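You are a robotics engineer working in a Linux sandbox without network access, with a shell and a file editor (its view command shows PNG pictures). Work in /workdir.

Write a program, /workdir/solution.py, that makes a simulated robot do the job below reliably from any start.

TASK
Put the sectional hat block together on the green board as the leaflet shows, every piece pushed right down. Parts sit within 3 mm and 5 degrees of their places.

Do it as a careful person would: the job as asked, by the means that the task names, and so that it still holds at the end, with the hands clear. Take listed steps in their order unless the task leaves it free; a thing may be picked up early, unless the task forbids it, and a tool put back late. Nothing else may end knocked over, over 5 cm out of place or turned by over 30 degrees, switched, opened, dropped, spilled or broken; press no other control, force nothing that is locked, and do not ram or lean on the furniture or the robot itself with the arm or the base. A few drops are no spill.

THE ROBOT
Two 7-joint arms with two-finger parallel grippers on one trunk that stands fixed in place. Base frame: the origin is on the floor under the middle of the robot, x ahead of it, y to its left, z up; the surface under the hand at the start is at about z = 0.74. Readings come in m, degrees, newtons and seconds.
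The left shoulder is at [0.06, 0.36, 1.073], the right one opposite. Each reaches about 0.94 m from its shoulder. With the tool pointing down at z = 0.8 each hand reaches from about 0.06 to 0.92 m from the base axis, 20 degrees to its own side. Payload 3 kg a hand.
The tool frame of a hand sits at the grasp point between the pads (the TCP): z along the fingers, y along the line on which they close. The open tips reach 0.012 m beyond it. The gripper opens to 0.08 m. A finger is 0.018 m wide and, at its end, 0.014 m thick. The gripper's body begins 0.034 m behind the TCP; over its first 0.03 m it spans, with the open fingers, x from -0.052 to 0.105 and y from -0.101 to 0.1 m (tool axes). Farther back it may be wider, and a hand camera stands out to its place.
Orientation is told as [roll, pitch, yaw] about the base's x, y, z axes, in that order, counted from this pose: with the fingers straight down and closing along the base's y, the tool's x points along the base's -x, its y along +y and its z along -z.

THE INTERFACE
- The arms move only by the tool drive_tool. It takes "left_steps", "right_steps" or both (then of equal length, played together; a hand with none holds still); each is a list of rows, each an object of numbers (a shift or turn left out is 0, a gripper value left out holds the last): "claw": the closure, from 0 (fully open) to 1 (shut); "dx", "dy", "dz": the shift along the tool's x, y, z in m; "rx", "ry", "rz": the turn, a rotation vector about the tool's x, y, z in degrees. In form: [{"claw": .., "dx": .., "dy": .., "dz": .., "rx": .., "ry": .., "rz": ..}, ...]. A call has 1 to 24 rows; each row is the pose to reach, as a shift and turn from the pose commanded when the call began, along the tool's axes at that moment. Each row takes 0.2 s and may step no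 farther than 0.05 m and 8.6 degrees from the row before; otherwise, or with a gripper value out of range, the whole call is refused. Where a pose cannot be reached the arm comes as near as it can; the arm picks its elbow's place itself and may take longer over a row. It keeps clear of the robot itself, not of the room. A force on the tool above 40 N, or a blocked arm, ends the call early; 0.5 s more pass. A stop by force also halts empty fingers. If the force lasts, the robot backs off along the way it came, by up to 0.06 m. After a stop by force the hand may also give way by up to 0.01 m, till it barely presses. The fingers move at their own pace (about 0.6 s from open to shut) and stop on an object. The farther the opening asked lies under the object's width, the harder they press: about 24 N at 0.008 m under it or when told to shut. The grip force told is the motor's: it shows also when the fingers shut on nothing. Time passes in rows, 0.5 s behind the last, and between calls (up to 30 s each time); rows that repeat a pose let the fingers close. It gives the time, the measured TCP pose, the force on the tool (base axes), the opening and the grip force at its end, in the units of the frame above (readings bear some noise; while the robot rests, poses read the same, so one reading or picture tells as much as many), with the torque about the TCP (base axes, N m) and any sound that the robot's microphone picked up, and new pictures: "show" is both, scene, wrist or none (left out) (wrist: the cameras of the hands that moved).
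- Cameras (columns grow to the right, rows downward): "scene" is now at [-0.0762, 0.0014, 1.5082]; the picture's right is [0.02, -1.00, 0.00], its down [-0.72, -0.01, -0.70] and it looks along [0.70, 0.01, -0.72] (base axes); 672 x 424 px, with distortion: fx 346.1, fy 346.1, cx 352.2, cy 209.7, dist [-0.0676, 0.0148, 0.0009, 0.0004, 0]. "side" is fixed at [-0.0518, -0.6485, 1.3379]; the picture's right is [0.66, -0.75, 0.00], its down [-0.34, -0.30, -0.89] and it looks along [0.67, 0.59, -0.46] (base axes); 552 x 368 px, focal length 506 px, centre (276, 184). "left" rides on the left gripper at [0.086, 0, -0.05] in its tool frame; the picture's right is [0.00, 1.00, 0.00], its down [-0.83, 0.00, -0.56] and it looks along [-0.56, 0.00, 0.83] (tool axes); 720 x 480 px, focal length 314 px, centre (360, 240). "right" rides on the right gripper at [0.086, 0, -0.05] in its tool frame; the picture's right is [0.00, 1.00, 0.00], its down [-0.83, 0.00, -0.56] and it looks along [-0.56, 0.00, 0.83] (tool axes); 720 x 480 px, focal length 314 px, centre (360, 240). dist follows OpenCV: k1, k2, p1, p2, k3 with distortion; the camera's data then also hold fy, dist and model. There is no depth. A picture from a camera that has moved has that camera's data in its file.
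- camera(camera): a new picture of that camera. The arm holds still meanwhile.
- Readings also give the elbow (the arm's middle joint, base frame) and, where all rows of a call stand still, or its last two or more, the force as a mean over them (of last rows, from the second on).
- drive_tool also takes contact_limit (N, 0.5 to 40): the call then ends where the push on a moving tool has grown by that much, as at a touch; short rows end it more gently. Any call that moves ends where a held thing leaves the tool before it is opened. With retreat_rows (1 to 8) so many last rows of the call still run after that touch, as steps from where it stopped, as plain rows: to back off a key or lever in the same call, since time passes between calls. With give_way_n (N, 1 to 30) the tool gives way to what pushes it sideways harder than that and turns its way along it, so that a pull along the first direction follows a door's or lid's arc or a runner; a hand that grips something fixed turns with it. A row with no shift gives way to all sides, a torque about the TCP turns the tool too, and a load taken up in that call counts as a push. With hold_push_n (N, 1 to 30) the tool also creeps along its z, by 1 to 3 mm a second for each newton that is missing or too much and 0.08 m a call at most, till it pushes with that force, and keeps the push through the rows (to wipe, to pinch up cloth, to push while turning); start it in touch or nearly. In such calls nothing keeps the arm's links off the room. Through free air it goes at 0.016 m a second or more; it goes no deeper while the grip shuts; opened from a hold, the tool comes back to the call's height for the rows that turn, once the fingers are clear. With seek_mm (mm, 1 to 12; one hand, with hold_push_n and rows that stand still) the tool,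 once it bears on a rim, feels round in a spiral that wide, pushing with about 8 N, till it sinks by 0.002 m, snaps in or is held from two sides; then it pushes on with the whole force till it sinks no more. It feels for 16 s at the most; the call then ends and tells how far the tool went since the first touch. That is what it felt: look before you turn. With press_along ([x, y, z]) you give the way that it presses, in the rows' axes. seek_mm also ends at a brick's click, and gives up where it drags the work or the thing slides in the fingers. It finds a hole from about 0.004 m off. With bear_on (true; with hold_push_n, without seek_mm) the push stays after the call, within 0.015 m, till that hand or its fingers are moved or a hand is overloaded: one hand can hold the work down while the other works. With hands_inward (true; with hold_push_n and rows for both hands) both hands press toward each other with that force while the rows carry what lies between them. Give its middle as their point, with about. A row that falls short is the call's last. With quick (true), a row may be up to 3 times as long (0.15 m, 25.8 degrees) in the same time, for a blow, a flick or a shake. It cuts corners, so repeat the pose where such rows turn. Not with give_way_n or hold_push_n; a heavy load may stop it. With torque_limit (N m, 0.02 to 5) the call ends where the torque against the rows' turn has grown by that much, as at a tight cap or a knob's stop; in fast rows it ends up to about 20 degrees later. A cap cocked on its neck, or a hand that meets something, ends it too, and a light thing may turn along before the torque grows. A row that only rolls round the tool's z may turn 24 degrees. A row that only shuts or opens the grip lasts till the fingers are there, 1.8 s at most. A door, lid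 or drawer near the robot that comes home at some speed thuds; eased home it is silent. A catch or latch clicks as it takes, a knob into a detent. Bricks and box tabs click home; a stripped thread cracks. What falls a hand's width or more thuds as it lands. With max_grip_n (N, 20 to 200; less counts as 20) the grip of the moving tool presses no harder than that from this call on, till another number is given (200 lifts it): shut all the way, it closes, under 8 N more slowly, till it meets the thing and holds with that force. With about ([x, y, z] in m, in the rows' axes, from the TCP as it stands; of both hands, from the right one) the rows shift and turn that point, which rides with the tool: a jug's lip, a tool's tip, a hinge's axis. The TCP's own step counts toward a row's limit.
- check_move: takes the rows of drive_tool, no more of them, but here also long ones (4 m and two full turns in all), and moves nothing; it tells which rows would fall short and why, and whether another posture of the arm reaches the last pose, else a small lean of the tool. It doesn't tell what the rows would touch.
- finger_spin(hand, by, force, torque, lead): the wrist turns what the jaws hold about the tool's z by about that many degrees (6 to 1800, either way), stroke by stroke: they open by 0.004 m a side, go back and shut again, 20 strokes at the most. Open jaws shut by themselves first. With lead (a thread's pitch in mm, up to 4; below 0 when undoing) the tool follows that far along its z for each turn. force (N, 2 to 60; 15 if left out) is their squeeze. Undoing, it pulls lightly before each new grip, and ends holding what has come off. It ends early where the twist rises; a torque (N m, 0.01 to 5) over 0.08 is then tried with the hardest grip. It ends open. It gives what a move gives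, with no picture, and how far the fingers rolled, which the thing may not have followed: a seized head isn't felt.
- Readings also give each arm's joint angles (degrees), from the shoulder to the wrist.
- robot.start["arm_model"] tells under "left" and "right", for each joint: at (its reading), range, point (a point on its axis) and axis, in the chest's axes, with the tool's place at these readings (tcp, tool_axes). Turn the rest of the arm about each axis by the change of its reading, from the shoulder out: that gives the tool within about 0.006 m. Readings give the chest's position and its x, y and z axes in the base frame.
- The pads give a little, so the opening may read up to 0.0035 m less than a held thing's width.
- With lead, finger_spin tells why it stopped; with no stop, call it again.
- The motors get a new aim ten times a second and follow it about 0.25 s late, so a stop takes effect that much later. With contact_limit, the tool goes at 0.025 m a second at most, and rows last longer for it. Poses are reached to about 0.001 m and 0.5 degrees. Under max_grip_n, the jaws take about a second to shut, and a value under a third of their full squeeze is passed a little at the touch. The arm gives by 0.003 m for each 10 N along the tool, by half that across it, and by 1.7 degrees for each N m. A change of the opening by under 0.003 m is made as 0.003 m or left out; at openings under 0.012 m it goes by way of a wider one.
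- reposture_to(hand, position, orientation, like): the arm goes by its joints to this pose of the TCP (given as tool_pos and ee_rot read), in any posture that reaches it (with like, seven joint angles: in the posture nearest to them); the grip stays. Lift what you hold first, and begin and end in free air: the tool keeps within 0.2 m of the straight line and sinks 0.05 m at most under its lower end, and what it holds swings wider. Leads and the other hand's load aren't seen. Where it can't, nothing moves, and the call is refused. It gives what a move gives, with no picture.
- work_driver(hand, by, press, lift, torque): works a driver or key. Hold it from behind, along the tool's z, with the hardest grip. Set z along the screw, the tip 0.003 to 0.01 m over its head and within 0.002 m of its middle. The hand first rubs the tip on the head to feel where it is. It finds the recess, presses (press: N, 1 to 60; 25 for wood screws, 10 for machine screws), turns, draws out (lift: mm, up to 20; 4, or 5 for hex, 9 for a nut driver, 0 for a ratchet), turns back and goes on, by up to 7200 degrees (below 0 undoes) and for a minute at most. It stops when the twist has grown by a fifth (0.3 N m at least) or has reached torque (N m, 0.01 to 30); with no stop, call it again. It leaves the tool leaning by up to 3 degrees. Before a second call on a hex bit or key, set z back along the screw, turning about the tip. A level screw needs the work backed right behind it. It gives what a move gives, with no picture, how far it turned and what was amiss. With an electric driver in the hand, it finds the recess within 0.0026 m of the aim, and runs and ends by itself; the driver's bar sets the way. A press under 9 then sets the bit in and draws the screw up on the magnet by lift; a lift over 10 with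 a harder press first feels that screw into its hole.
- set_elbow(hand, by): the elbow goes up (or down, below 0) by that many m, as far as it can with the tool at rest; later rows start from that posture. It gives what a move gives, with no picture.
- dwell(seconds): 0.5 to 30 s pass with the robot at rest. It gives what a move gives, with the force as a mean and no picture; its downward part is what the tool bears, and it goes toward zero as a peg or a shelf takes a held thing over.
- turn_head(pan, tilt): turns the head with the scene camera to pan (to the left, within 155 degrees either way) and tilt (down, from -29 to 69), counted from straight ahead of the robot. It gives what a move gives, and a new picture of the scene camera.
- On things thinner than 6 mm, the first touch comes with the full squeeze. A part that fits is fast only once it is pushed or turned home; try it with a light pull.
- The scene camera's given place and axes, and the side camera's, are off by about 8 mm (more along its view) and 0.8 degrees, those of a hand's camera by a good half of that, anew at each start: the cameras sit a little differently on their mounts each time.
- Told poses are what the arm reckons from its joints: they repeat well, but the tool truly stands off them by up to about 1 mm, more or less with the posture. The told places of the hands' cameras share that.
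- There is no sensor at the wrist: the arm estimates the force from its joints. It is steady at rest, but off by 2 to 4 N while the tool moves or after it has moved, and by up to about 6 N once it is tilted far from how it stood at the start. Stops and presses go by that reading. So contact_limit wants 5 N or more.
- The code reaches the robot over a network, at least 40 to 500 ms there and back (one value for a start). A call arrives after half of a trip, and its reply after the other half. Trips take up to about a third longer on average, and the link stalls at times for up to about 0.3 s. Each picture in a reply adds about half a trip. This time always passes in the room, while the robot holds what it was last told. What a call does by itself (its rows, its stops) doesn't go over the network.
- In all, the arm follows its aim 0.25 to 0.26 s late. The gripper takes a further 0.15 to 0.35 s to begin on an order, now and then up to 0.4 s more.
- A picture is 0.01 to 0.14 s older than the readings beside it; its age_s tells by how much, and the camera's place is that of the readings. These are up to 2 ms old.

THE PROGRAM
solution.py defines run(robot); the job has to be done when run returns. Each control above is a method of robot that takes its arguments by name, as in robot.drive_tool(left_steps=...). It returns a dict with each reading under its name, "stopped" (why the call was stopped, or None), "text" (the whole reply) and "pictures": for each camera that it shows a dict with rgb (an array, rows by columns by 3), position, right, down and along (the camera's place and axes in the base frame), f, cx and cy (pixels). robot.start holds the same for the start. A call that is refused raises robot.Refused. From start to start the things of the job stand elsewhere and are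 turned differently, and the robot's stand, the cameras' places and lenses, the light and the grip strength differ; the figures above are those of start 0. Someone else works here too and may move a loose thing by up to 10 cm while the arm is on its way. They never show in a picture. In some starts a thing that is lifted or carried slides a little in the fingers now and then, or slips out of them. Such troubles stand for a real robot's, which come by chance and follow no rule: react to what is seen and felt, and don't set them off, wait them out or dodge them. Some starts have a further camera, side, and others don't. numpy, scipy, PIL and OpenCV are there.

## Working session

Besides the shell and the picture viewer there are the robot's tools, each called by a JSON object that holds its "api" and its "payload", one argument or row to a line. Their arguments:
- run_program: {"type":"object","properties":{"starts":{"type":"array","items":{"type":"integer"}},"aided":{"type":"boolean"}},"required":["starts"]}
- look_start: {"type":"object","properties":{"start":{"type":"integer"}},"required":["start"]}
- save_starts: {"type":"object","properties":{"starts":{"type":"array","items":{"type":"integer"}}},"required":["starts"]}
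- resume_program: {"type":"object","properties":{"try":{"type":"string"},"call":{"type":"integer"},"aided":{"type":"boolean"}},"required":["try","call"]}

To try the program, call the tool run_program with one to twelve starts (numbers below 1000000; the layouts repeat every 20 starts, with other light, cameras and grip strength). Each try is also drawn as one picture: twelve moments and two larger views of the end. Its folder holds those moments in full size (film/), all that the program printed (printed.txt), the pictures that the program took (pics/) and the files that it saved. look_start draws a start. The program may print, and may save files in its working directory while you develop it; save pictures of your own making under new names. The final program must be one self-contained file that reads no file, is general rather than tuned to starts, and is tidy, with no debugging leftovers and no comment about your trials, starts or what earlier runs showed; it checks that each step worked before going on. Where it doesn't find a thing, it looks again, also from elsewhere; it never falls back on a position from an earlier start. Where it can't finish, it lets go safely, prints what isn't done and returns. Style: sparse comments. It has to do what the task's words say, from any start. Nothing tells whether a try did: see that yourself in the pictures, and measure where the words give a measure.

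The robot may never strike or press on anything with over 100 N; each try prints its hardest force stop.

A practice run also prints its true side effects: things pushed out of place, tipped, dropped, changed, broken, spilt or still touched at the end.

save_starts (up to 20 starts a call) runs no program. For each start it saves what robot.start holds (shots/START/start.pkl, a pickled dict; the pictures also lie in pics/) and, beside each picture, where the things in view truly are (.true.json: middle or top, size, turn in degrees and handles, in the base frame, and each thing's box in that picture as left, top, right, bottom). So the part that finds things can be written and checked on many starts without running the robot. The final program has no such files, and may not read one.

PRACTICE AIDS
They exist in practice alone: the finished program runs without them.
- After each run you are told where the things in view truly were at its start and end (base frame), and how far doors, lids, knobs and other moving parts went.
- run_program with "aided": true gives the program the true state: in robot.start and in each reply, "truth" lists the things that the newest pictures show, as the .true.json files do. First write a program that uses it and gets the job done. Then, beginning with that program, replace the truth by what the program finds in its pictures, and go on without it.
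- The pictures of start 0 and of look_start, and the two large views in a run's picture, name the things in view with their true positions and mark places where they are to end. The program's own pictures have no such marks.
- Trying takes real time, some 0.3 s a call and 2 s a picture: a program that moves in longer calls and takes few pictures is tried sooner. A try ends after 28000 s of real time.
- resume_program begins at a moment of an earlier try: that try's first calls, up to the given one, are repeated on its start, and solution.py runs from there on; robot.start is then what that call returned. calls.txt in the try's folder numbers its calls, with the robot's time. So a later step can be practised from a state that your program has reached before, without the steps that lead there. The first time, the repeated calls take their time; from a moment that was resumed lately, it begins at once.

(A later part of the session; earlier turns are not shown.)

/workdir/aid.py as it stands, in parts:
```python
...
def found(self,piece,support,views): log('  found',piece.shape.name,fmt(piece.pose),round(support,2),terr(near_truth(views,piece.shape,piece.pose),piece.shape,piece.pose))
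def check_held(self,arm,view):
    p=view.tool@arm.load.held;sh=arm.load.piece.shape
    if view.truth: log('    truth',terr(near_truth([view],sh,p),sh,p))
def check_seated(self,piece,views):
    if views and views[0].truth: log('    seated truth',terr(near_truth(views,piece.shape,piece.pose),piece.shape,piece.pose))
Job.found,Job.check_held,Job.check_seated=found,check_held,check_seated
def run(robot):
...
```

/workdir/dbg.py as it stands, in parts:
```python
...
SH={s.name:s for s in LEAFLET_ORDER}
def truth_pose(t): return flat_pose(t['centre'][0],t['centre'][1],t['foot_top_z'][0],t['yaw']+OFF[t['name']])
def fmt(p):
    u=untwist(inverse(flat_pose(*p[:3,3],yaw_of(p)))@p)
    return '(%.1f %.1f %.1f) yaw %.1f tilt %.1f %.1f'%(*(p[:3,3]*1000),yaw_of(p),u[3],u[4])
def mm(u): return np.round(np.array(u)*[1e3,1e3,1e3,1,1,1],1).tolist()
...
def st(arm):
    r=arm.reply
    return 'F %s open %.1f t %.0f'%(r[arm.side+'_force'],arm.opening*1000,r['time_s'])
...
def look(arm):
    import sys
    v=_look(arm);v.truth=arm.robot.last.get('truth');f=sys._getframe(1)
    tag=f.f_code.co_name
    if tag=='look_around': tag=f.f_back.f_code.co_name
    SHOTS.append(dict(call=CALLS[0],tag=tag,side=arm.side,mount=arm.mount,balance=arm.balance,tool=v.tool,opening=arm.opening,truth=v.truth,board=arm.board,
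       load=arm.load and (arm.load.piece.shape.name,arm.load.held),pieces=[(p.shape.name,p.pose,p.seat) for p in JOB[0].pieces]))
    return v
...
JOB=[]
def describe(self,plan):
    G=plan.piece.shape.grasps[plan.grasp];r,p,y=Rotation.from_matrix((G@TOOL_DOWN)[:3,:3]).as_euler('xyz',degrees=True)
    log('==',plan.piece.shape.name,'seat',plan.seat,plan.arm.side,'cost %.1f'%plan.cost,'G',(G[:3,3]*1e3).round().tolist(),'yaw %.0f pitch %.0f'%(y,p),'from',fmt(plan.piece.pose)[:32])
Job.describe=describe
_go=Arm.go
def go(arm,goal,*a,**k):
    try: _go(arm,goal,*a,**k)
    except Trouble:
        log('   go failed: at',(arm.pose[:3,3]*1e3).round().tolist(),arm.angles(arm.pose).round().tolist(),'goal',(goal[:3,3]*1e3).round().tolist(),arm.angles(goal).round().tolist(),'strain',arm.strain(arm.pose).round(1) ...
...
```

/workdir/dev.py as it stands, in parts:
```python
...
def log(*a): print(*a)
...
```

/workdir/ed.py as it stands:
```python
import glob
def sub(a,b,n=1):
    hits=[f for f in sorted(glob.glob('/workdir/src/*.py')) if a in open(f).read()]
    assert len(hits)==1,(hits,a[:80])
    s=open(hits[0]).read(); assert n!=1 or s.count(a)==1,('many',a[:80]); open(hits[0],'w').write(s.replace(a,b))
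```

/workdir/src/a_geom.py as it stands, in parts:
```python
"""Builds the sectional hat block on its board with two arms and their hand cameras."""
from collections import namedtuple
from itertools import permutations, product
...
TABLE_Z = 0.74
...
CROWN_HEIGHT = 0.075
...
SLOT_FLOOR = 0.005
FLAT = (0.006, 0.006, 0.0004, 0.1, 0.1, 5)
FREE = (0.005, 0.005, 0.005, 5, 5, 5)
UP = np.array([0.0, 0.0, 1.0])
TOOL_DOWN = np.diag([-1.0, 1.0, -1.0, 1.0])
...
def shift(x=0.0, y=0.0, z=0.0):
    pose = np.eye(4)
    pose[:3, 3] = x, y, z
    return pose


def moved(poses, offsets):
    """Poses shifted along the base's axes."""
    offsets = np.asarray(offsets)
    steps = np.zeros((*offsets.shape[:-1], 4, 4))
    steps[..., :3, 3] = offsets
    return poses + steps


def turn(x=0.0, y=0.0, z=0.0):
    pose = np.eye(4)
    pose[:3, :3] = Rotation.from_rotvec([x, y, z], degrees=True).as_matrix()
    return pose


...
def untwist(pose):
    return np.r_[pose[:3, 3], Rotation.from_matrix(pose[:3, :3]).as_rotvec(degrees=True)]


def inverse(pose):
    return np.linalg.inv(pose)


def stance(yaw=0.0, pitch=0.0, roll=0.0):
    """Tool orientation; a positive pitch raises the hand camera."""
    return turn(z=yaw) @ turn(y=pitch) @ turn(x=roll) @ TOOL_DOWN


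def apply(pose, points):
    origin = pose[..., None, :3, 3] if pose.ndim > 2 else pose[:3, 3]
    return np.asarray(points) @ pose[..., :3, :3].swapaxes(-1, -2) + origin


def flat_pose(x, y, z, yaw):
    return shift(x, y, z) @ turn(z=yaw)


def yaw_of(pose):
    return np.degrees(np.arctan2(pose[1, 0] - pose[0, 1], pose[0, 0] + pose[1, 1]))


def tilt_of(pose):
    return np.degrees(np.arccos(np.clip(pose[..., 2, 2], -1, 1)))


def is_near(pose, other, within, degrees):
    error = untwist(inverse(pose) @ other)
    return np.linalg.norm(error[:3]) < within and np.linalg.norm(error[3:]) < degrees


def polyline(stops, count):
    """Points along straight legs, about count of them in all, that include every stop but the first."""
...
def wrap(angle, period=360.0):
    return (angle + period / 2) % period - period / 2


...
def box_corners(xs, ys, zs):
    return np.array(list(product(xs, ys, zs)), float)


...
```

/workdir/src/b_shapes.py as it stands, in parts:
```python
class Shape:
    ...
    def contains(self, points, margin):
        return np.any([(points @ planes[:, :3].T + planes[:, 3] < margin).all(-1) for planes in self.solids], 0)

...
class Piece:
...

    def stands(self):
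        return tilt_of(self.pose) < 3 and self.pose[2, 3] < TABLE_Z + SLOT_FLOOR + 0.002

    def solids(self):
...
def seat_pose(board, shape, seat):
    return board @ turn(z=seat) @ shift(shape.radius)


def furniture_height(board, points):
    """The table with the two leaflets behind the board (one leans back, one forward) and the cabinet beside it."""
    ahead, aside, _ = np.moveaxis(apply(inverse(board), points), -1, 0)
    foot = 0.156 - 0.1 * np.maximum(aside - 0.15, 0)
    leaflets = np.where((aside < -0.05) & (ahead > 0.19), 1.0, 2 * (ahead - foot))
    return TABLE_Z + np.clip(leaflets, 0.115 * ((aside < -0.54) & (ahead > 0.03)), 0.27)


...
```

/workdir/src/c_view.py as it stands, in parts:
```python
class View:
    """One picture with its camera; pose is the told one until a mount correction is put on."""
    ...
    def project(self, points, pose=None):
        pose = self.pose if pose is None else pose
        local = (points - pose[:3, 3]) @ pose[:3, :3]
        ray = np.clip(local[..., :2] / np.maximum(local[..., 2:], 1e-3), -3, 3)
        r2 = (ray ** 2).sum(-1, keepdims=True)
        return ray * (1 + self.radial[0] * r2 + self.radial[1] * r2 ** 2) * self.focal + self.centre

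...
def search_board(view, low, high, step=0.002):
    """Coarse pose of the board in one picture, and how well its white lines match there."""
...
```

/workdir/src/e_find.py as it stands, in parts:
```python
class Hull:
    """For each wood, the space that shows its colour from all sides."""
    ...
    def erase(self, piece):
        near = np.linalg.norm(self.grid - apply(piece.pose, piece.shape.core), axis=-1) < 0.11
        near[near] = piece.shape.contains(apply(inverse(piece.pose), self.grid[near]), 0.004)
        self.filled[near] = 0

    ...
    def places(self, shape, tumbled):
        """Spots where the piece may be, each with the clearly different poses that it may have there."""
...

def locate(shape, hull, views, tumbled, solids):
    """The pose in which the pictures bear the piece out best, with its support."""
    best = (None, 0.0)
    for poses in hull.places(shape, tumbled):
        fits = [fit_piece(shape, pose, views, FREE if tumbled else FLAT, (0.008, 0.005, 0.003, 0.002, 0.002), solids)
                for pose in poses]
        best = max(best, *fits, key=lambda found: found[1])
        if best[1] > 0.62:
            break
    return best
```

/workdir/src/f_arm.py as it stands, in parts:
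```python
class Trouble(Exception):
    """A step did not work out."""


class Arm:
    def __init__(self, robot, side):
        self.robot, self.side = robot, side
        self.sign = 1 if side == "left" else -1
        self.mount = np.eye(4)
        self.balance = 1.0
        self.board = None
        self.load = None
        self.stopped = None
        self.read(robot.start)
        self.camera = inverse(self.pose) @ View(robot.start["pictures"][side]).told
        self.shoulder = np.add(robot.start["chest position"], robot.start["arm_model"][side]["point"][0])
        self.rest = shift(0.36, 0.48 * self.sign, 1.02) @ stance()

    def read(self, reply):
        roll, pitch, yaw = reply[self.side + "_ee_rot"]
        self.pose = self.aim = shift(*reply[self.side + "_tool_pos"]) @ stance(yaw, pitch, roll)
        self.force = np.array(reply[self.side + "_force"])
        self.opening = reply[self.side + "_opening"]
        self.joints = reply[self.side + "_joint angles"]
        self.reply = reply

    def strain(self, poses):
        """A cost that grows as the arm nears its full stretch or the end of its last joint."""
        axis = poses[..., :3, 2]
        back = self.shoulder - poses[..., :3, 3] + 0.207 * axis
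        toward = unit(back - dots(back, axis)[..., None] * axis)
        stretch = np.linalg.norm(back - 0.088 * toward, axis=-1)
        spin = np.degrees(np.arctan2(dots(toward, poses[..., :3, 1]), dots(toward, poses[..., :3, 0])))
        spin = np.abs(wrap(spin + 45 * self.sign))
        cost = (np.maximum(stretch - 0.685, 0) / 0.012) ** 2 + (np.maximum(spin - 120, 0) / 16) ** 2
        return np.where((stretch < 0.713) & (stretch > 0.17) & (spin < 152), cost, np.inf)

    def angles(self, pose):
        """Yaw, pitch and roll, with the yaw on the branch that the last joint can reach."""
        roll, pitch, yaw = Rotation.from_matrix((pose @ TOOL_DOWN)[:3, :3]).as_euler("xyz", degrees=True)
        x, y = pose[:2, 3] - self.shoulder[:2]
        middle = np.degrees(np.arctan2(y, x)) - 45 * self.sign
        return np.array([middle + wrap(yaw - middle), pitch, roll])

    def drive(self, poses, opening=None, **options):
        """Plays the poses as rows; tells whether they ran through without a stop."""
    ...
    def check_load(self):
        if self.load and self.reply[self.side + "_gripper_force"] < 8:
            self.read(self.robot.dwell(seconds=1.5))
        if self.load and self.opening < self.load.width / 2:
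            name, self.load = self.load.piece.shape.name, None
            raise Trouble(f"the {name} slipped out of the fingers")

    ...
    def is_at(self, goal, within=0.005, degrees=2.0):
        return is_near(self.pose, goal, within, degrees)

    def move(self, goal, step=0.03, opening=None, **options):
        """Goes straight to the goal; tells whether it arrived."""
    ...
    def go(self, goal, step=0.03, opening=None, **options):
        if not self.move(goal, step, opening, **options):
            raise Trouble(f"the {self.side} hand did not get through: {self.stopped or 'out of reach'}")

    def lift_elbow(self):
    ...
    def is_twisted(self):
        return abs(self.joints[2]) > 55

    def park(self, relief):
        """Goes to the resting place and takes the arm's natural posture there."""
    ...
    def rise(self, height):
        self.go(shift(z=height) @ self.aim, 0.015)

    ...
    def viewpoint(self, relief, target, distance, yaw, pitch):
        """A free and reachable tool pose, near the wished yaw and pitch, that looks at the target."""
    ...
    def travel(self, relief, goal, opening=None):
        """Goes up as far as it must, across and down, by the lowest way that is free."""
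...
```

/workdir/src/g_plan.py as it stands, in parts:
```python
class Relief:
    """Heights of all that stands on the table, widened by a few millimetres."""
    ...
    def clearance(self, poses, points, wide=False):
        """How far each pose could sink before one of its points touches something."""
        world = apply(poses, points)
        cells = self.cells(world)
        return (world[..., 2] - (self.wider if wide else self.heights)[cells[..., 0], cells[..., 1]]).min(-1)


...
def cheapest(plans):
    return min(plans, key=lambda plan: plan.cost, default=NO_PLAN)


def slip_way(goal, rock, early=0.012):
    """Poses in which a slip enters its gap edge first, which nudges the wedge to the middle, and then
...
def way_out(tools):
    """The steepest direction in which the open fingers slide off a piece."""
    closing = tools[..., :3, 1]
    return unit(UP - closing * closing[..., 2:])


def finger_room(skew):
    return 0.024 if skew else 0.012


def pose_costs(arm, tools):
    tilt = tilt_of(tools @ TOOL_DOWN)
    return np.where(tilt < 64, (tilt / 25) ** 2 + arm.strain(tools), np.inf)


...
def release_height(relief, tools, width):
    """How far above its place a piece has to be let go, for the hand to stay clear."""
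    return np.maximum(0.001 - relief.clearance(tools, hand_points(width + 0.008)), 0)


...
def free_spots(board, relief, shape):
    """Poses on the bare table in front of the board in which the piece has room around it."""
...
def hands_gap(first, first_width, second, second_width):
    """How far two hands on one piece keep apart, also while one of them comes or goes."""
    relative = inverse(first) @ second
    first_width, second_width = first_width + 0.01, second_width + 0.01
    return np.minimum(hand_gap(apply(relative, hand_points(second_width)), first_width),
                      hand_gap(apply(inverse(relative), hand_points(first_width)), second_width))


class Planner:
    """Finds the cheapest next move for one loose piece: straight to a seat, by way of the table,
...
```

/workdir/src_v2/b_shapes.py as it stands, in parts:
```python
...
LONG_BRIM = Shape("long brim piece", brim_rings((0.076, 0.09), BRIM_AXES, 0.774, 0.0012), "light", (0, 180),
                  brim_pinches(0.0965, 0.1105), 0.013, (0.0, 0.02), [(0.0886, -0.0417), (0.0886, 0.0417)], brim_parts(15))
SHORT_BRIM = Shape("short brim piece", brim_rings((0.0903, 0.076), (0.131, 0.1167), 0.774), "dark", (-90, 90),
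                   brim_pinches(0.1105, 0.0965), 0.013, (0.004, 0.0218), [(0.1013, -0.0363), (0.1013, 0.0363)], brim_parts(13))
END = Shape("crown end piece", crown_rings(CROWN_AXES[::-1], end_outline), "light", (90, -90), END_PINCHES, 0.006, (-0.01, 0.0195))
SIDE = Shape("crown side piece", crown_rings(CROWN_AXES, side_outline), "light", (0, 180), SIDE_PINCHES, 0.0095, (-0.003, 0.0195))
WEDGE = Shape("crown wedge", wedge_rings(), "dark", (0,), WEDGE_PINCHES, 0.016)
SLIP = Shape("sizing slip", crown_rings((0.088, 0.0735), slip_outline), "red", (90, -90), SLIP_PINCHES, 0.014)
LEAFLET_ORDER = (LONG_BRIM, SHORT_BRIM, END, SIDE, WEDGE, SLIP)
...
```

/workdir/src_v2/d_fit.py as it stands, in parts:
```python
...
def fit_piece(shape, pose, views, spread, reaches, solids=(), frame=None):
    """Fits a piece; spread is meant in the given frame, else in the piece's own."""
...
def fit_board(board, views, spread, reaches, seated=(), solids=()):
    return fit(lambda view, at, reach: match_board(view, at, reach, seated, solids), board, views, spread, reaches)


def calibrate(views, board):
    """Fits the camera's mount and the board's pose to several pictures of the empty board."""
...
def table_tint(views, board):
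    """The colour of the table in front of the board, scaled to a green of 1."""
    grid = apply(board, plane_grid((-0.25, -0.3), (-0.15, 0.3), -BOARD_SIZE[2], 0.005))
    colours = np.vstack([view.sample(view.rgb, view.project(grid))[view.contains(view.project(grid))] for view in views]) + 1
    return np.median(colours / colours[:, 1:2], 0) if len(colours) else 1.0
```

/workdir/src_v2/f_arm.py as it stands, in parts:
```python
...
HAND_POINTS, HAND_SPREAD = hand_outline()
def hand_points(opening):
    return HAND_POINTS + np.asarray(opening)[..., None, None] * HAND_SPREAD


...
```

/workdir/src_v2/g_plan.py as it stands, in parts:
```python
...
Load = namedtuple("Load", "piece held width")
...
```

```bash
cd /workdir && cat > src/h_job.py <<'EOF'


class Bench:
    """What is known of the board and the pieces, and the looking that it takes."""

    def __init__(self, robot):
        self.robot = robot
        self.arms = [Arm(robot, "left"), Arm(robot, "right")]
        self.board = None
        self.pieces = []
        self.slots = []

    def relief(self, without=None):
        return Relief(self.board, [p for p in self.pieces if p is not without], self.slots)

    def solids(self, without=None):
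        return [solid for p in self.pieces if p is not without for solid in p.solids()]

    def seated(self):
        return [p for p in self.pieces if p.seat is not None]

    def loose(self, shape):
        return [p for p in self.pieces if p.shape is shape and p.seat is None]

    def open_seats(self, shape):
        return [seat for seat in shape.seats if all(p.shape is not shape or p.seat != seat for p in self.pieces)]

    def missing(self):
        """The kinds of the pieces whose places are not known, the most distinct first."""
        return [shape for shape in (END, LONG_BRIM, SHORT_BRIM, SIDE, SLIP, WEDGE)
                for _ in shape.seats[sum(p.shape is shape for p in self.pieces):]]

    def use(self, arm):
        """Clears the way for one arm."""
        for other in self.arms:
            if other is not arm or other.is_twisted():
                other.park(self.relief(other.load and other.load.piece))

    def look_around(self, arm, target, distance, wishes):
        self.use(arm)
        relief, views = self.relief(), []
        for yaw, pitch in wishes:
            pose = arm.viewpoint(relief, target, distance, yaw * arm.sign, pitch)
            if pose is not None:
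                arm.travel(relief, pose, 0.08)
                views.append(arm.look())
        return views

    def find_board(self):
        for arm in self.arms:
            arm.go(shift(z=max(0, 1.04 - arm.pose[2, 3])) @ arm.pose)
            arm.go(arm.rest)
        score, self.board = search_board(View(self.robot.camera(camera="scene")["pictures"]["scene"]), (0.35, -0.4), (0.9, 0.4))
        log("scene", round(score, 2), fmt(self.board))
        for arm in self.arms:
            views = self.look_around(arm, self.board[:3, 3], 0.3, [(0, 0)])
            score, self.board = search_board(views[0], self.board[:2, 3] - 0.08, self.board[:2, 3] + 0.08)
            views += self.look_around(arm, self.board[:3, 3], 0.25, [(0, -15), (-75, 10), (-150, 12)])
            arm.mount, arm.board, share = calibrate(views, self.board)
            self.board, arm.balance = arm.board, table_tint(views, arm.board)
            log(arm.side, mm(untwist(arm.mount)), fmt(arm.board), round(score, 2), round(share, 2))
            self.survey(arm)

    def survey(self, arm):
        views = []
        for aside, wishes in ((0.28, [(-150, 15), (-75, 15), (0, 15)]), (0.44, [(45, 5), (-30, 20), (-105, 15)])):
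            views += self.look_around(arm, self.board[:3, 3] + [-0.05, aside * arm.sign, 0.03], 0.32, wishes)
        self.detect(views, self.board[:2, 3] + [-0.05, 0.36 * arm.sign], 0.3, False)

    def scan(self, place):
        """Searches the surroundings of a place."""
        arm = min(self.arms, key=lambda arm: np.linalg.norm(arm.shoulder[:2] - place))
        wishes = [(45, 10), (-30, 25), (-100, 25), (-165, 20), (-60, -20)]
        self.detect(self.look_around(arm, np.r_[place, TABLE_Z + 0.03], 0.28, wishes), place, 0.2, True)

    def search(self, place):
        """Scans a place, then more and more of the table until all pieces are found."""
        self.scan(place)
        grid = apply(self.board, box_corners((-0.2, 0), (-0.42, -0.21, 0, 0.21, 0.42), [0]))[:, :2]
        for spot in sorted(grid, key=lambda spot: np.linalg.norm(spot - place)):
            if self.missing():
                self.scan(spot)

    def detect(self, views, middle, reach, tumbled):
        """Forgets loose pieces that have left their places, and finds the missing ones."""
        if len(views) < 3:
            return
        for piece in [p for p in self.pieces if p.seat is None and np.abs(p.core()[:2] - middle).max() < reach]:
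            if sum(view.contains(view.project(piece.core()), 40) for view in views) >= 3:
                if fit_piece(piece.shape, piece.pose, views, NUDGED, (0.003, 0.002), self.solids(piece))[1] < 0.35:
                    log("  forget", piece.shape.name, fmt(piece.pose))
                    self.pieces.remove(piece)
        hull = Hull(views, self.board, middle - reach, middle + reach)
        for piece in self.pieces:
            hull.erase(piece)
        for shape in self.missing():
            seats = [seat_pose(self.board, shape, seat) for seat in self.open_seats(shape)]
            seats = [seat for seat in seats if np.abs(seat[:2, 3] - middle).max() < reach]
            pose, support = locate(shape, hull, views, self.solids(), self.relief() if tumbled else None, seats)
            if support > 0.45:
                self.pieces.append(Piece(shape, pose))
                hull.erase(self.pieces[-1])
                self.found(self.pieces[-1], support, views)
        slots = [p.pose for p in self.loose(SLIP) if p.stands()]
        self.slots = slots if len(slots) >= len(self.slots) else self.slots


class Job(Bench):
    def __init__(self, robot):
        super().__init__(robot)
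        self.piece = None
        self.trouble_spot = None
        self.presses = Counter()

    def plan(self, shape):
        """The next move for a kind of piece; one that has fallen comes first."""
        loose, seats, plans = self.loose(shape), self.open_seats(shape), {}
        for piece in loose:
            planner = Planner(self.arms, self.board, self.relief(piece), piece)
            plans.update({(piece, seat): planner.plan(seat) for seat in seats})
        pairings = [[plans[pair] for pair in zip(loose, order)] for order in permutations(seats)]
        pairing = min(pairings, key=lambda pairing: sum(min(plan.cost, 200) for plan in pairing))
        pairing = [plan for plan in pairing if np.isfinite(plan.cost)]
        if not pairing:
            raise Trouble(f"no {shape.name} is where a hand can take it")
        return min(pairing, key=lambda plan: (plan.piece.stands(), plan.cost))

    def pick(self, plan):
        arm, piece, shape = plan.arm, plan.piece, plan.piece.shape
        grasp = shape.grasps[plan.grasp]
        tool, away = grasp @ SKEWS[plan.skew], way_out(piece.pose @ grasp)
        self.use(arm)
        relief, backs = self.relief(), np.arange(0.01, 0.15, 0.004)
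        room = relief.clearance(moved(piece.pose @ tool, np.outer(backs, away))[:, None], hand_points(np.array([0, 0.03, 0.06, 0.08])))
        back = backs[np.argmax(np.minimum(room.min(1), 0.009))]
        arm.travel(relief, moved(piece.pose @ tool, (back + 0.08) * away), 0.08)
        views, pose = [], piece.pose
        for extra in (0.08, 0.005):
            arm.go(moved(pose @ tool, (back + extra) * away))
            views.append(arm.look())
            pose = self.refit(piece, views)
        piece.pose = pose
        self.take(arm, piece, plan.grasp, plan.skew, back * away)

    def refit(self, piece, views, hands=()):
        """The pose of a piece that is about to be taken."""
        others, frame = [*self.solids(piece), *hands], shift(*piece.core())
        spread = FLAT if piece.rests() else NUDGED
        pose, _ = fit_piece(piece.shape, piece.pose, views, spread, (0.005, 0.003, 0.0015, 0.001), others, frame)
        _, support = fit_piece(piece.shape, pose, views[-1:], spread, (0.002, 0.001), others, frame)
        log("  pre", mm(untwist(inverse(piece.pose) @ pose)), round(support, 2))
        if support < 0.38:
            raise Trouble(f"the {piece.shape.name} is no longer in its place")
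        return pose

    def take(self, arm, piece, grasp, skew, offset):
        """Slides the fingers over the piece from the offset and closes them."""
        shape, width = piece.shape, piece.shape.widths[grasp]
        tool = piece.pose @ shape.grasps[grasp] @ SKEWS[skew]
        arm.go(moved(tool, offset), opening=width + finger_room(skew))
        arm.grip(width + finger_room(skew))
        arm.go(tool, 0.005, contact_limit=12)
        arm.grip(0)
        if not max(width - 0.005, 0.003) < arm.opening < width + 0.003:
            arm.avoided.append(tool)
            raise Trouble(f"the fingers did not close on the {shape.name}")
        view = arm.look()
        pose, support = fit_piece(shape, view.tool @ SKEWS[skew] @ inverse(view.tool) @ piece.pose, [view],
                                  (0.0007, 0.003, 0.0007, 0.7, 0.5, 3), (0.003, 0.002, 0.001, 0.001), self.solids(piece), view.tool)
        log("  shut", mm(untwist(inverse(piece.pose) @ pose)), round(support, 2), arm.opening)
        arm.load = Load(piece, inverse(view.tool) @ pose, arm.opening)

    def refit_load(self, arm):
        """Looks how the piece sits in the fingers now, for it may have slid or swung between the pads."""
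        piece, held, width = arm.load
        view = arm.look()
        pose, support = fit_piece(piece.shape, view.tool @ held, [view], (0.0007, 0.0004, 0.0007, 0.7, 1.5, 0.7),
                                  (0.002, 0.001, 0.001), frame=view.tool)
        fits = [fit_piece(piece.shape, view.tool @ shift(x, 0, z) @ turn(y=angle) @ held, [view],
                          (0.004, 0.0005, 0.004, 1, 4, 1), (0.005, 0.003, 0.002, 0.001), frame=view.tool)
                for x, z, angle in product((-0.008, 0, 0.008), (0, 0.008), range(-24, 25, 8))]
        other, better = max(fits, key=lambda found: found[1])
        log("  held", mm(untwist(inverse(view.tool) @ pose @ inverse(held))), round(support, 2),
            mm(untwist(inverse(view.tool) @ other @ inverse(held))), round(better, 2), "SLID" * int(better > support + 0.08))
        arm.load = Load(piece, inverse(view.tool) @ (other if better > support + 0.08 else pose), width)
        self.check_held(arm, view)
        return view

    def hand_over(self, plan):
        giver, taker, piece, shape = plan.arm, plan.ending.arm, plan.piece, plan.piece.shape
        relief = self.relief(piece)
        giver.travel(relief, plan.air @ inverse(giver.load.held))
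        view = self.refit_load(giver)
        piece.pose = view.tool @ giver.load.held
        tools = piece.pose @ shape.grasps
        gaps = hands_gap(view.tool, giver.load.width, tools, shape.widths)
        cost = plan.ending.costs + pose_costs(taker, tools) + np.maximum(0.01 - gaps, 0) / 0.002
        cost[(gaps < -0.001) | (tools[:, 1, 2] * taker.sign > 0)] = np.inf
        if np.isinf(cost.min()):
            raise Trouble(f"the {shape.name} cannot be handed over")
        grasp = cost.argmin()
        away = -tools[grasp, :3, 2]
        log("  hand over", round(cost.min(), 1), "gap %.1f" % (gaps[grasp] * 1e3), taker.angles(tools[grasp]).round())
        taker.travel(relief, moved(tools[grasp], 0.1 * away), 0.08)
        try:
            taker.go(moved(tools[grasp], 0.06 * away), 0.015)
            piece.pose = self.refit(piece, [taker.look()], view.solids)
            self.take(taker, piece, grasp, 0, 0.05 * away)
            giver.load = None
        finally:
            free = giver if taker.load else taker
            free.grip(free.opening + 0.012)
            free.go(free.aim @ shift(z=-0.1), 0.01)
            free.park(relief)
        self.refit_load(taker)
        self.use(taker)

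    def line_up(self, ending, hover):
        """Brings the piece to the hovering pose by sight; returns its goal as the last picture shows it."""
        arm, goal = ending.arm, ending.goal
        for _ in range(3):
            view = self.refit_load(arm)
            if ending.seat is not None:
                board, support = fit_board(arm.board, [view], (0.001, 0.001, 0.0003, 0.05, 0.05, 0.3), (0.003, 0.002, 0.001),
                                           self.seated(), Piece(arm.load.piece.shape, view.tool @ arm.load.held).solids())
                log("  board", mm(untwist(inverse(arm.board) @ board)), round(support, 2))
                goal = board @ inverse(arm.board) @ ending.goal if support > 0.3 else ending.goal
            tool = hover @ goal @ inverse(arm.load.held)
            aligned = arm.is_at(tool, 0.003, 2.5)
            arm.go(tool)
            if aligned:
                break
        return goal

    def lower(self, ending, relief, goal, hover, attempt):
        """Lowers the piece into its place; tells whether it went down."""
        arm, shape, grip = ending.arm, ending.arm.load.piece.shape, inverse(ending.arm.load.held)
        early = release_height(relief, goal @ grip, arm.load.width)
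        if shape is SLIP and ending.seat is not None:
            ways = sorted((slip_way(goal, rock, early) for rock in (-1, 1)), key=lambda way: arm.strain(way @ grip).sum())
            way = ways[attempt % 2 if np.isfinite(arm.strain(ways[1] @ grip).sum()) else 0]
            arm.go(way[0] @ grip, 0.01)
        else:
            start, level = hover[:3, 3], shape.entry[1]
            stops = [start] + [(*start[:2], level), (0, 0, level)] * int(start[:2].any()) + [(0, 0, early or -0.001)]
            way = moved(goal, polyline(stops, 24))

        def is_down():
            height = (arm.pose @ arm.load.held)[2, 3] - goal[2, 3]
            log("  down early %.1f" % (early * 1e3), mm(untwist(inverse(goal) @ arm.pose @ arm.load.held)), st(arm))
            return height < min(early + 0.004, shape.drop + 0.003)

        arm.drive([pose @ grip for pose in way], contact_limit=15)
        if ending.seat is None:
            return True
        if attempt and shape is not SLIP and not is_down():
            arm.drive([arm.aim] * 2, hold_push_n=10, seek_mm=2 + 2 * attempt, press_along=(-arm.aim[2, :3]).tolist())
        return is_down()

    def deliver(self, ending):
        arm, goal = ending.arm, ending.goal
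        piece, shape = arm.load.piece, arm.load.piece.shape
        relief = self.relief(piece)
        above = max(-relief.clearance(goal, shape.skin), release_height(relief, goal @ inverse(arm.load.held), arm.load.width))
        if ending.seat is not None and shape in (WEDGE, SLIP):
            above = max(above, CROWN_HEIGHT)
        hover = shift(*goal[:2, 0] * shape.entry[0] * (ending.seat is not None), above + 0.009)
        arm.travel(relief, hover @ goal @ inverse(arm.load.held))
        for attempt in range(4):
            goal = self.line_up(ending, hover)
            if self.lower(ending, relief, goal, hover, attempt):
                break
            arm.rise(hover[2, 3] + goal[2, 3] - (arm.pose @ arm.load.held)[2, 3])
        else:
            raise Trouble(f"the {shape.name} did not go down")
        width, arm.load = arm.load.width, None
        arm.grip(width + ({WEDGE: 0.0012, SLIP: 0.003}.get(shape, 0.008) if ending.seat is not None else 0.008))
        piece.pose = ending.goal
        arm.rise(max(0.024 + apply(goal, shape.corners)[:, 2].max() - arm.pose[2, 3], 0.01))

    def set_down(self, arm):
        """Puts what the hand holds on the free table, upright if it can."""
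        piece, held, width = arm.load
        relief, shape = self.relief(piece), piece.shape
        under_hand = shift(z=-apply(stance() @ held, shape.corners)[:, 2].min()) @ stance() @ held
        goals = np.array([spot @ pose for pose in (np.eye(4), under_hand) for spot in free_spots(self.board, relief, shape)])
        if len(goals):
            tools = goals @ inverse(held)
            cost = pose_costs(arm, tools) + tilt_of(goals) + 1000 * release_height(relief, tools, width)
            if np.isfinite(cost.min()):
                return self.deliver(Ending(arm, goals[cost.argmin()], None, None))
        raise Trouble(f"there is no room for the {shape.name}")

    def press(self, arm, piece, seat):
        """Pushes the piece down with the closed fingertips; tells how far it still stands proud."""
        shape = piece.shape
        x = {LONG_BRIM: 0.0945, SHORT_BRIM: 0.1085, END: 0.052, SIDE: 0.044}.get(shape, shape.radius)
        spot = arm.board @ turn(z=seat) @ shift(x, 0, shape.height)
        yaw, relief = arm.angles(arm.pose)[0], self.relief()
        offsets = np.array(list(product(range(-180, 180, 15), range(-36, 37, 6))))
        tools = np.array([shift(*spot[:3, 3]) @ shift(z=0.009 * abs(np.sin(np.radians(b)))) @ stance(yaw + a, b)
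                          @ shift(z=-0.012) for a, b in offsets])
        cost = ((offsets / [120, 12]) ** 2).sum(1) + arm.strain(tools)
        cost[relief.clearance(tools, HAND_POINTS[HAND_POINTS[:, 2] < 0]) < 0.003] = np.inf
        if np.isinf(cost.min()):
            raise Trouble(f"the {shape.name} is out of reach")
        tool = tools[cost.argmin()]
        arm.travel(relief, shift(z=0.026) @ tool)
        arm.grip(0)
        arm.move(shift(z=-0.003) @ tool, 0.004, contact_limit=15)
        proud = arm.pose[2, 3] - tool[2, 3]
        log("  press", offsets[cost.argmin()], round(proud * 1e3, 1), st(arm))
        if proud > 0.002:
            arm.drive([arm.aim] * 15, hold_push_n=25)
            proud = arm.pose[2, 3] - tool[2, 3]
            log("  push", round(proud * 1e3, 1), st(arm))
        arm.rise(0.025)
        return proud

    def finish(self, arm, piece, seat):
        """Presses the piece home and checks it by touch and by sight."""
        self.use(arm)
        self.presses[piece.shape, seat] += 1
        proud, goal = self.press(arm, piece, seat), seat_pose(arm.board, piece.shape, seat)
        views = self.look_around(arm, apply(goal, piece.shape.core), 0.2, [(arm.angles(arm.pose)[0] * arm.sign, 10)])
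        pose, support = fit_piece(piece.shape, goal, views, (0.002, 0.002, 0.0003, 0.1, 0.1, 2), (0.003, 0.002, 0.001),
                                  self.solids(piece))
        log("  inspect", mm(untwist(inverse(goal) @ pose)), round(support, 2))
        self.check_seated(Piece(piece.shape, goal), views)
        if abs(proud) > 0.0025 or support < 0.3 or not fits_seat(piece.shape, goal, pose):
            raise Trouble(f"the {piece.shape.name} is not down in its place")
        piece.pose, piece.seat = goal, seat

    def advance(self, shape):
        """Makes one move toward seating a kind of piece."""
        for piece, seat in product(self.loose(shape), self.open_seats(shape)):
            goal = seat_pose(self.board, shape, seat)
            if fits_seat(shape, goal, piece.pose, shape.drop + 0.005) and self.presses[shape, seat] < 2:
                self.piece = piece
                return self.finish(min(self.arms, key=lambda arm: np.linalg.norm(arm.shoulder - goal[:3, 3])), piece, seat)
        plan = self.plan(shape)
        self.describe(plan)
        self.piece = plan.piece
        self.pick(plan)
        if plan.air is not None:
            self.hand_over(plan)
        self.deliver(plan.ending)
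        if plan.ending.seat is not None:
            self.finish(plan.ending.arm, plan.piece, plan.ending.seat)

    def free_hands(self):
        for arm in self.arms:
            if not arm.load and arm.pose[2, 3] < TABLE_Z + 0.12:
                if arm.opening > 0.003:
                    arm.grip(arm.opening + 0.01)
                away = way_out(arm.pose)
                arm.go(moved(arm.aim, (TABLE_Z + 0.13 - arm.pose[2, 3]) * away / away[2]), 0.015)
        for arm in self.arms:
            if arm.load:
                self.set_down(arm)

    def recover(self):
        """Frees the hands and finds out anew where things are."""
        self.free_hands()
        if self.piece in self.pieces:
            self.pieces.remove(self.piece)
        self.search(self.trouble_spot)
        self.piece = self.trouble_spot = None

    def build(self):
        self.find_board()
        troubles = 0
        if self.missing():
            self.trouble_spot = self.board[:2, 3] + [-0.05, 0.4 if "brim" in self.missing()[0].name else -0.4]
        for shape in LEAFLET_ORDER:
            while self.open_seats(shape):
                try:
                    if self.trouble_spot is not None:
                        self.recover()
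                    self.advance(shape)
                    self.piece = None
                except Trouble as trouble:
                    troubles += 1
                    log("TROUBLE", trouble)
                    if troubles > 8:
                        return
                    if self.trouble_spot is None:
                        self.trouble_spot = self.board[:2, 3] if trouble.place is None and not self.piece else (
                            self.piece.core()[:2] if trouble.place is None else trouble.place)
        self.use(None)
EOF
python - <<'EOF'
from ed import sub
sub('from collections import namedtuple','from collections import Counter, namedtuple')
sub('''FREE = (''','''NUDGED = (0.003, 0.003, 0.002, 2, 2, 3)
FREE = (''')
sub('''    """A step did not work out."""
''','''    """A step did not work out; place is where to look for a piece that fell."""

    def __init__(self, text, place=None):
        super().__init__(text)
        self.place = place
''')
sub('''slipped out of the fingers")''','''slipped out of the fingers", self.pose[:2, 3])''')
sub('''        self.stopped = None
''','''        self.stopped = None
        self.avoided = []
''')
sub('''(np.maximum(spin - 120, 0) / 16) ** 2
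''','''(np.maximum(spin - 120, 0) / 16) ** 2
        for pose in self.avoided:
            cost = cost + 8 * (np.abs((poses - pose) / [0.15, 0.15, 0.15, 0.012]).max((-1, -2)) < 1)
''')
sub('''        if not self.move(goal, step, opening, **options):
            raise''','''        if not self.move(goal, step, opening, **options):
            self.avoided.append(goal)
            raise''')
sub('''    def stands(self):
        return tilt_of(self.pose) < 3 and self.pose[2, 3] < TABLE_Z + SLOT_FLOOR + 0.002
''','''    def core(self):
        return apply(self.pose, self.shape.core)

    def stands(self):
        return tilt_of(self.pose) < 3 and self.pose[2, 3] < TABLE_Z + SLOT_FLOOR + 0.002

    def rests(self):
        """Whether it stands, or lies flat on the table."""
        return self.stands() or is_near(self.pose, laid_flat(self.shape, self.pose), 0.001, 1)
''')
sub('''def furniture_height''','''def fits_seat(shape, seat, pose, above=0.003):
    """Whether a piece is in its seat, or up to so far above it. The wedge has play until the slips are in."""
    error = untwist(inverse(seat) @ pose)
    angle = wrap(yaw_of(inverse(seat) @ pose), 180 if shape is WEDGE else 360)
    play = 0.008 if shape is WEDGE else 0.0035
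    return np.hypot(*error[:2]) < play and abs(error[2]) < above and abs(angle) < 5 and tilt_of(pose) < 5


def laid_flat(shape, pose):
    """The pose in which the piece's most downward face lies on the table."""
    normals = np.vstack(shape.solids)[:, :3] @ pose[:3, :3].T
    core = shift(*apply(pose, shape.core))
    pose = core @ turn(*np.degrees(np.cross(UP, normals[normals[:, 2].argmin()]))) @ inverse(core) @ pose
    return shift(z=TABLE_Z - apply(pose, shape.corners)[:, 2].min()) @ pose


def furniture_height''')
s=open('src/e_find.py').read()
s=s[:s.index('def locate(')]+'''def locate(shape, hull, views, solids, relief=None, seats=()):
    """The pose in which the pictures bear the piece out best, with its support. Given the relief,
    the piece may also have tumbled or may stick in one of the seats."""

    def refined(pose, spread):
        return fit_piece(shape, pose, views, spread, (0.008, 0.005, 0.003, 0.002, 0.002), solids, shift(*apply(pose, shape.core)))

    def settled(pose):
        pose, support = refined(pose, FREE)
        if shape.holes and pose[2, 2] < 0:
            pose, support = refined(pose @ shift(z=shape.height) @ turn(x=180), FREE)
        fits = [(pose, support - 0.05 if relief.clearance(pose, shape.skin) < 0.004 else 0.0)]
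        if is_near(pose, laid_flat(shape, pose), 0.012, 12):
            fits.append(refined(laid_flat(shape, pose), FLAT))
        return fits

    def rounds():
        for poses in hull.places(shape, False):
            yield [refined(pose, FLAT) for pose in poses]
        if relief:
            for poses in hull.places(shape, True):
                yield [found for pose in poses for found in settled(pose)]
            yield [found for seat in seats for z in np.arange(0, shape.height, 0.01) for found in settled(shift(z=z) @ seat)]

    best = (None, 0.0)
    for fits in rounds():
        best = max([best, *fits], key=lambda found: found[1])
        if best[1] > (0.75 if relief else 0.62):
            break
    return best
'''
open('src/e_find.py','w').write(s)
s=open('dbg.py').read()
a,b=s.index('def describe'),s.index('Job.describe')
s=s[:a]+'''def describe(self,plan):
    G=plan.piece.shape.grasps[plan.grasp];e=plan.ending
    log('==',plan.piece.shape.name,'seat',e.seat,plan.arm.side,'cost %.1f'%plan.cost,'G',(G[:3,3]*1e3).round().astype(int).tolist(),'ax',np.abs(G[:3,1]).argmax(),'tool',plan.arm.angles(plan.piece.pose@G).round().astype(int).tolist(),'skew',plan.skew,'AIR '+fmt(plan.air) if plan.air is not None else '','from',fmt(plan.piece.pose))
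'''+s[b:]
open('dbg.py','w').write(s)
s=open('aid.py').read()
s=s.replace("Job.found,Job.check_held","Bench.found,Job.check_held")
open('aid.py','w').write(s)
EOF
cat > t_plan.py <<'EOF'
exec(open('dev.py').read())
import sys
BO={0:(.69,.02),3:(.69,.02),7:(.69,.02),12:(.69,.02),13:(.69,.02),1:(.59,-.03),4:(.59,-.03),2:(.64,-.13),10:(.64,-.13),5:(.59,-.08),14:(.59,-.08),16:(.59,-.08),6:(.64,.07),8:(.59,.02),9:(.69,.07),11:(.69,-.03),17:(.69,-.03),15:(.74,.02),18:(.64,.02),19:(.69,-.08)}
class Rob: pass
def layout(s):
    r=Rob();r.start=pickle.load(open(f'shots/{s}/start.pkl','rb'))
    job=Job(r);job.board=flat_pose(BO[s][0]+.002,BO[s][1],.758,0)
    for a in job.arms:a.board=job.board
    T={}
    for f in glob.glob(f'shots/{s}/pics/*.true.json'):
        j=json.load(open(f)); j=j if isinstance(j,list) else j.get('things',j)
        for t in j:
            if t['name'] in SH: T[(t['name'],tuple(t['centre']))]=t
    job.pieces=[Piece(SH[t['name']],truth_pose(t)) for t in T.values()]
    job.slots=[p.pose for p in job.loose(SLIP)]
    return job
if __name__=='__main__' and sys.argv[0]=='t_plan.py':
 for s in map(int,sys.argv[1:]):
    job=layout(s)
    t0=time.time();out=[]
    for shape in LEAFLET_ORDER:
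        while job.open_seats(shape):
            try: plan=job.plan(shape)
            except Trouble as e:
                print(s,'FAIL',e)
                job.pieces=[p for p in job.pieces if p.shape is not shape]+[Piece(shape,seat_pose(job.board,shape,q),q) for q in shape.seats];continue
            e=plan.ending;G=shape.grasps[plan.grasp]
            early=release_height(job.relief(plan.piece),e.goal@G,shape.widths[plan.grasp])
            out.append('%s%.0f'%('' if e.seat is not None else 'D',plan.cost)+('k' if plan.skew else '')+('(y%d z%d p%d e%d)'%(G[1,3]*1e3,G[2,3]*1e3,tilt_of(G@TOOL_DOWN),early*1e3) if plan.cost>5.5 and shape is not WEDGE else ''))
            plan.piece.pose,plan.piece.seat=e.goal,e.seat
    print(s,' '.join(out),'t%.0f'%(time.time()-t0),flush=True)
EOF
./build.sh aid.py; (python t_plan.py 0 1 2 3 4 5 6 7 8 9 > tmp/a.txt 2>&1 & python t_plan.py 10 11 12 13 14 15 16 17 18 19 > tmp/b.txt 2>&1; wait); cat tmp/a.txt tmp/b.txt
```

```text
0 0 5 0 2 0 0 1 3 4 4 4 t3
1 0 5 0 1 0 0 0 4 4 4 4 t4
2 0 5 0 3 0 0 0 D6(y0 z60 p12 e0) 0 4 4 4 t5
3 0 5 0 1 0 0 0 0 D10 4 4 4 t6
4 0 5 0 1 2 0 0 1 4 4 4 t4
5 0 5 0 1 0 0 D5 0 D5 0 5 4 4 t10
6 0 5 0 1 0 0 0 0 4 4 4 t4
7 0 5 0 0 0 0 0 0 4 4 4 t3
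8 0 5 0 1 0 0 0 D5 0 4 4 4 t7
9 1 5 0 1 0 0 1 2 4 5 5 t3
10 0 5 0 0 0 0 0 1 D9 4 4 4 t5
11 0 5 0 3 0 0 0 D5 0 D9 4 4 4 t7
12 0 5 0 2 0 0 0 0 D10 4 4 4 t6
13 1 5 0 2 1 0 0 D15k(y-8 z62 p29 e0) 0 6 4 4 t5
14 0 5 0 1 0 0 0 0 4 4 4 t4
15 0 7(y52 z16 p18 e0) 0 3 0 0 0 D7(y0 z52 p0 e0) 2 4 4 5 t5
16 FAIL no crown end piece is where a hand can take it
16 0 5 0 0 1 1 1 4 4 4 t4
17 0 5 0 3 0 0 0 1 4 4 4 t3
18 0 5 0 0 0 0 0 0 9 4 4 t3
19 0 6(y52 z16 p18 e0) 0 2 0 0 0 0 4 4 4 t3
```

```bash
cd /workdir && cat > t19.py <<'EOF'
exec(open('t_plan.py').read())
rng=np.random.default_rng(int(sys.argv[1]))
CASES={'slip':(SLIP,[(0,90,0),(0,-90,0)]),'side':(SIDE,[(0,90,0),(0,-90,0),(90,0,0)]),'wedge':(WEDGE,[(0,90,0),(90,0,0),(180,0,0)]),'end':(END,[(0,90,0),(0,-90,0)])}
for name in sys.argv[2:]:
  shape,turns=CASES[name]
  for tr in turns:
    out=[];t0=time.time()
    for n in range(10):
        job=layout(int(rng.choice([0,1,2,3,4,5,6,7,8,9,10,11,12,13,14,15,17,18,19])))
        for sh in LEAFLET_ORDER[:LEAFLET_ORDER.index(shape)]:
            for p,q in zip(job.loose(sh),sh.seats): p.pose,p.seat=seat_pose(job.board,sh,q),q
        piece=job.loose(shape)[0];bare=job.relief(piece)
        while True:
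            pose=laid_flat(shape,shift(*apply(job.board,[rng.uniform(-.2,.1),rng.uniform(-.48,-.15),0]))@turn(z=rng.uniform(0,360))@turn(*tr)@shift(*-shape.core))
            if bare.clearance(pose,shape.skin)>-.001: break
        piece.pose=pose
        P=Planner(job.arms,job.board,bare,piece);plan=cheapest(P.plan(q) for q in shape.seats)
        if np.isinf(plan.cost): out.append('X' if all(np.isinf(t.min()) for t in P.taking.values()) else 'x');continue
        out.append(('H' if plan.air is not None else '')+('D' if plan.ending.seat is None else 'S')+'%.0f'%plan.cost+('k' if plan.skew else ''))
        if n==0: job.describe(plan)
    print(name,tr,' '.join(out),'t%.1f'%((time.time()-t0)/10),flush=True)
EOF
(python t19.py 1 slip side > tmp/a.txt 2>&1 & python t19.py 2 wedge end > tmp/b.txt 2>&1; wait); cat tmp/a.txt tmp/b.txt | cut -c1-200
```

```text
slip (0, 90, 0) X HS46 HS46 HS46 HS46 HS46 HS46 HS46 HS46 HS46 t0.5
== sizing slip seat 90 right cost 45.9 G [10, 0, 37] ax 2 tool [47, 0, 0] skew 0 AIR (395.1 -34.4 823.1) yaw -100.0 tilt 9.4 -45.3 from (446.4 -375.5 743.0) yaw 137.0 tilt 0.0 -90.0
slip (0, -90, 0) HS46 HS46 HS46 HS46 HS48 HS46 HS46 HS46 HS46 HS46 t0.4
== crown side piece seat None right cost 13.8 G [-7, 0, 52] ax 1 tool [172, -30, -4] skew 0  from (410.1 -440.5 767.7) yaw -7.1 tilt 5.0 89.9
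side (0, 90, 0) D14 D12 D12 D12 HD31 D12 D18k D12 D12 HD27 t1.5
side (0, -90, 0) X D12 D12 D13 X HD26 HD25 X HD33k HS28 t1.7
== crown side piece seat 180 right cost 19.7 G [0, 0, 18] ax 0 tool [-14, 12, 0] skew 0 AIR (421.2 -29.7 843.0) yaw -180.0 tilt 42.0 -0.0 from (475.2 -383.8 762.9) yaw 76.1 tilt 90.0 -0.0
side (90, 0, 0) HS20 D12 D12 HS25 HS22 D18k D12 S9 S9 x t1.6
== crown wedge seat None right cost 20.9 G [-8, 0, 77] ax 1 tool [33, 26, 0] skew 0  from (600.3 -211.6 758.2) yaw 33.1 tilt -0.0 85.6
wedge (0, 90, 0) D21 D21 S14 HS32 S12 S13 HS22 S20k S13 X t1.4
== crown wedge seat None right cost 42.2 G [0, 8, 37] ax 0 tool [-19, 18, 0] skew 2 AIR (420.0 -21.3 828.1) yaw -180.0 tilt 27.0 -0.0 from (636.5 -263.2 762.8) yaw 70.6 tilt 90.0 0.0
wedge (90, 0, 0) HD42k D16 D16 D16 D16 HS31 D24k D16 D16 D16 t1.3
== crown wedge seat 0 left cost 35.1 G [0, 0, 18] ax 1 tool [-178, 12, 0] skew 0 AIR (420.0 45.2 884.7) yaw -90.0 tilt -0.0 108.0 from (551.8 -237.3 814.7) yaw 0.0 tilt 180.0 3.8
wedge (180, 0, 0) HS35 HS33 X HS33 HS33 HS34 HS34 HS34 HS33 HS33 t1.6
end (0, 90, 0) x x x X x X X X x X t0.5
== crown end piece seat 90 right cost 43.9 G [-2, 30, 37] ax 2 tool [175, 48, 0] skew 0 AIR (395.5 -17.9 827.8) yaw -143.5 tilt 17.7 -35.2 from (399.2 -123.3 769.0) yaw 85.1 tilt 0.0 -90.0
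end (0, -90, 0) HS44 HS45 HS45 HS44 HS45 HS44 HS45 HS44 HS44 HS46 t1.5
```

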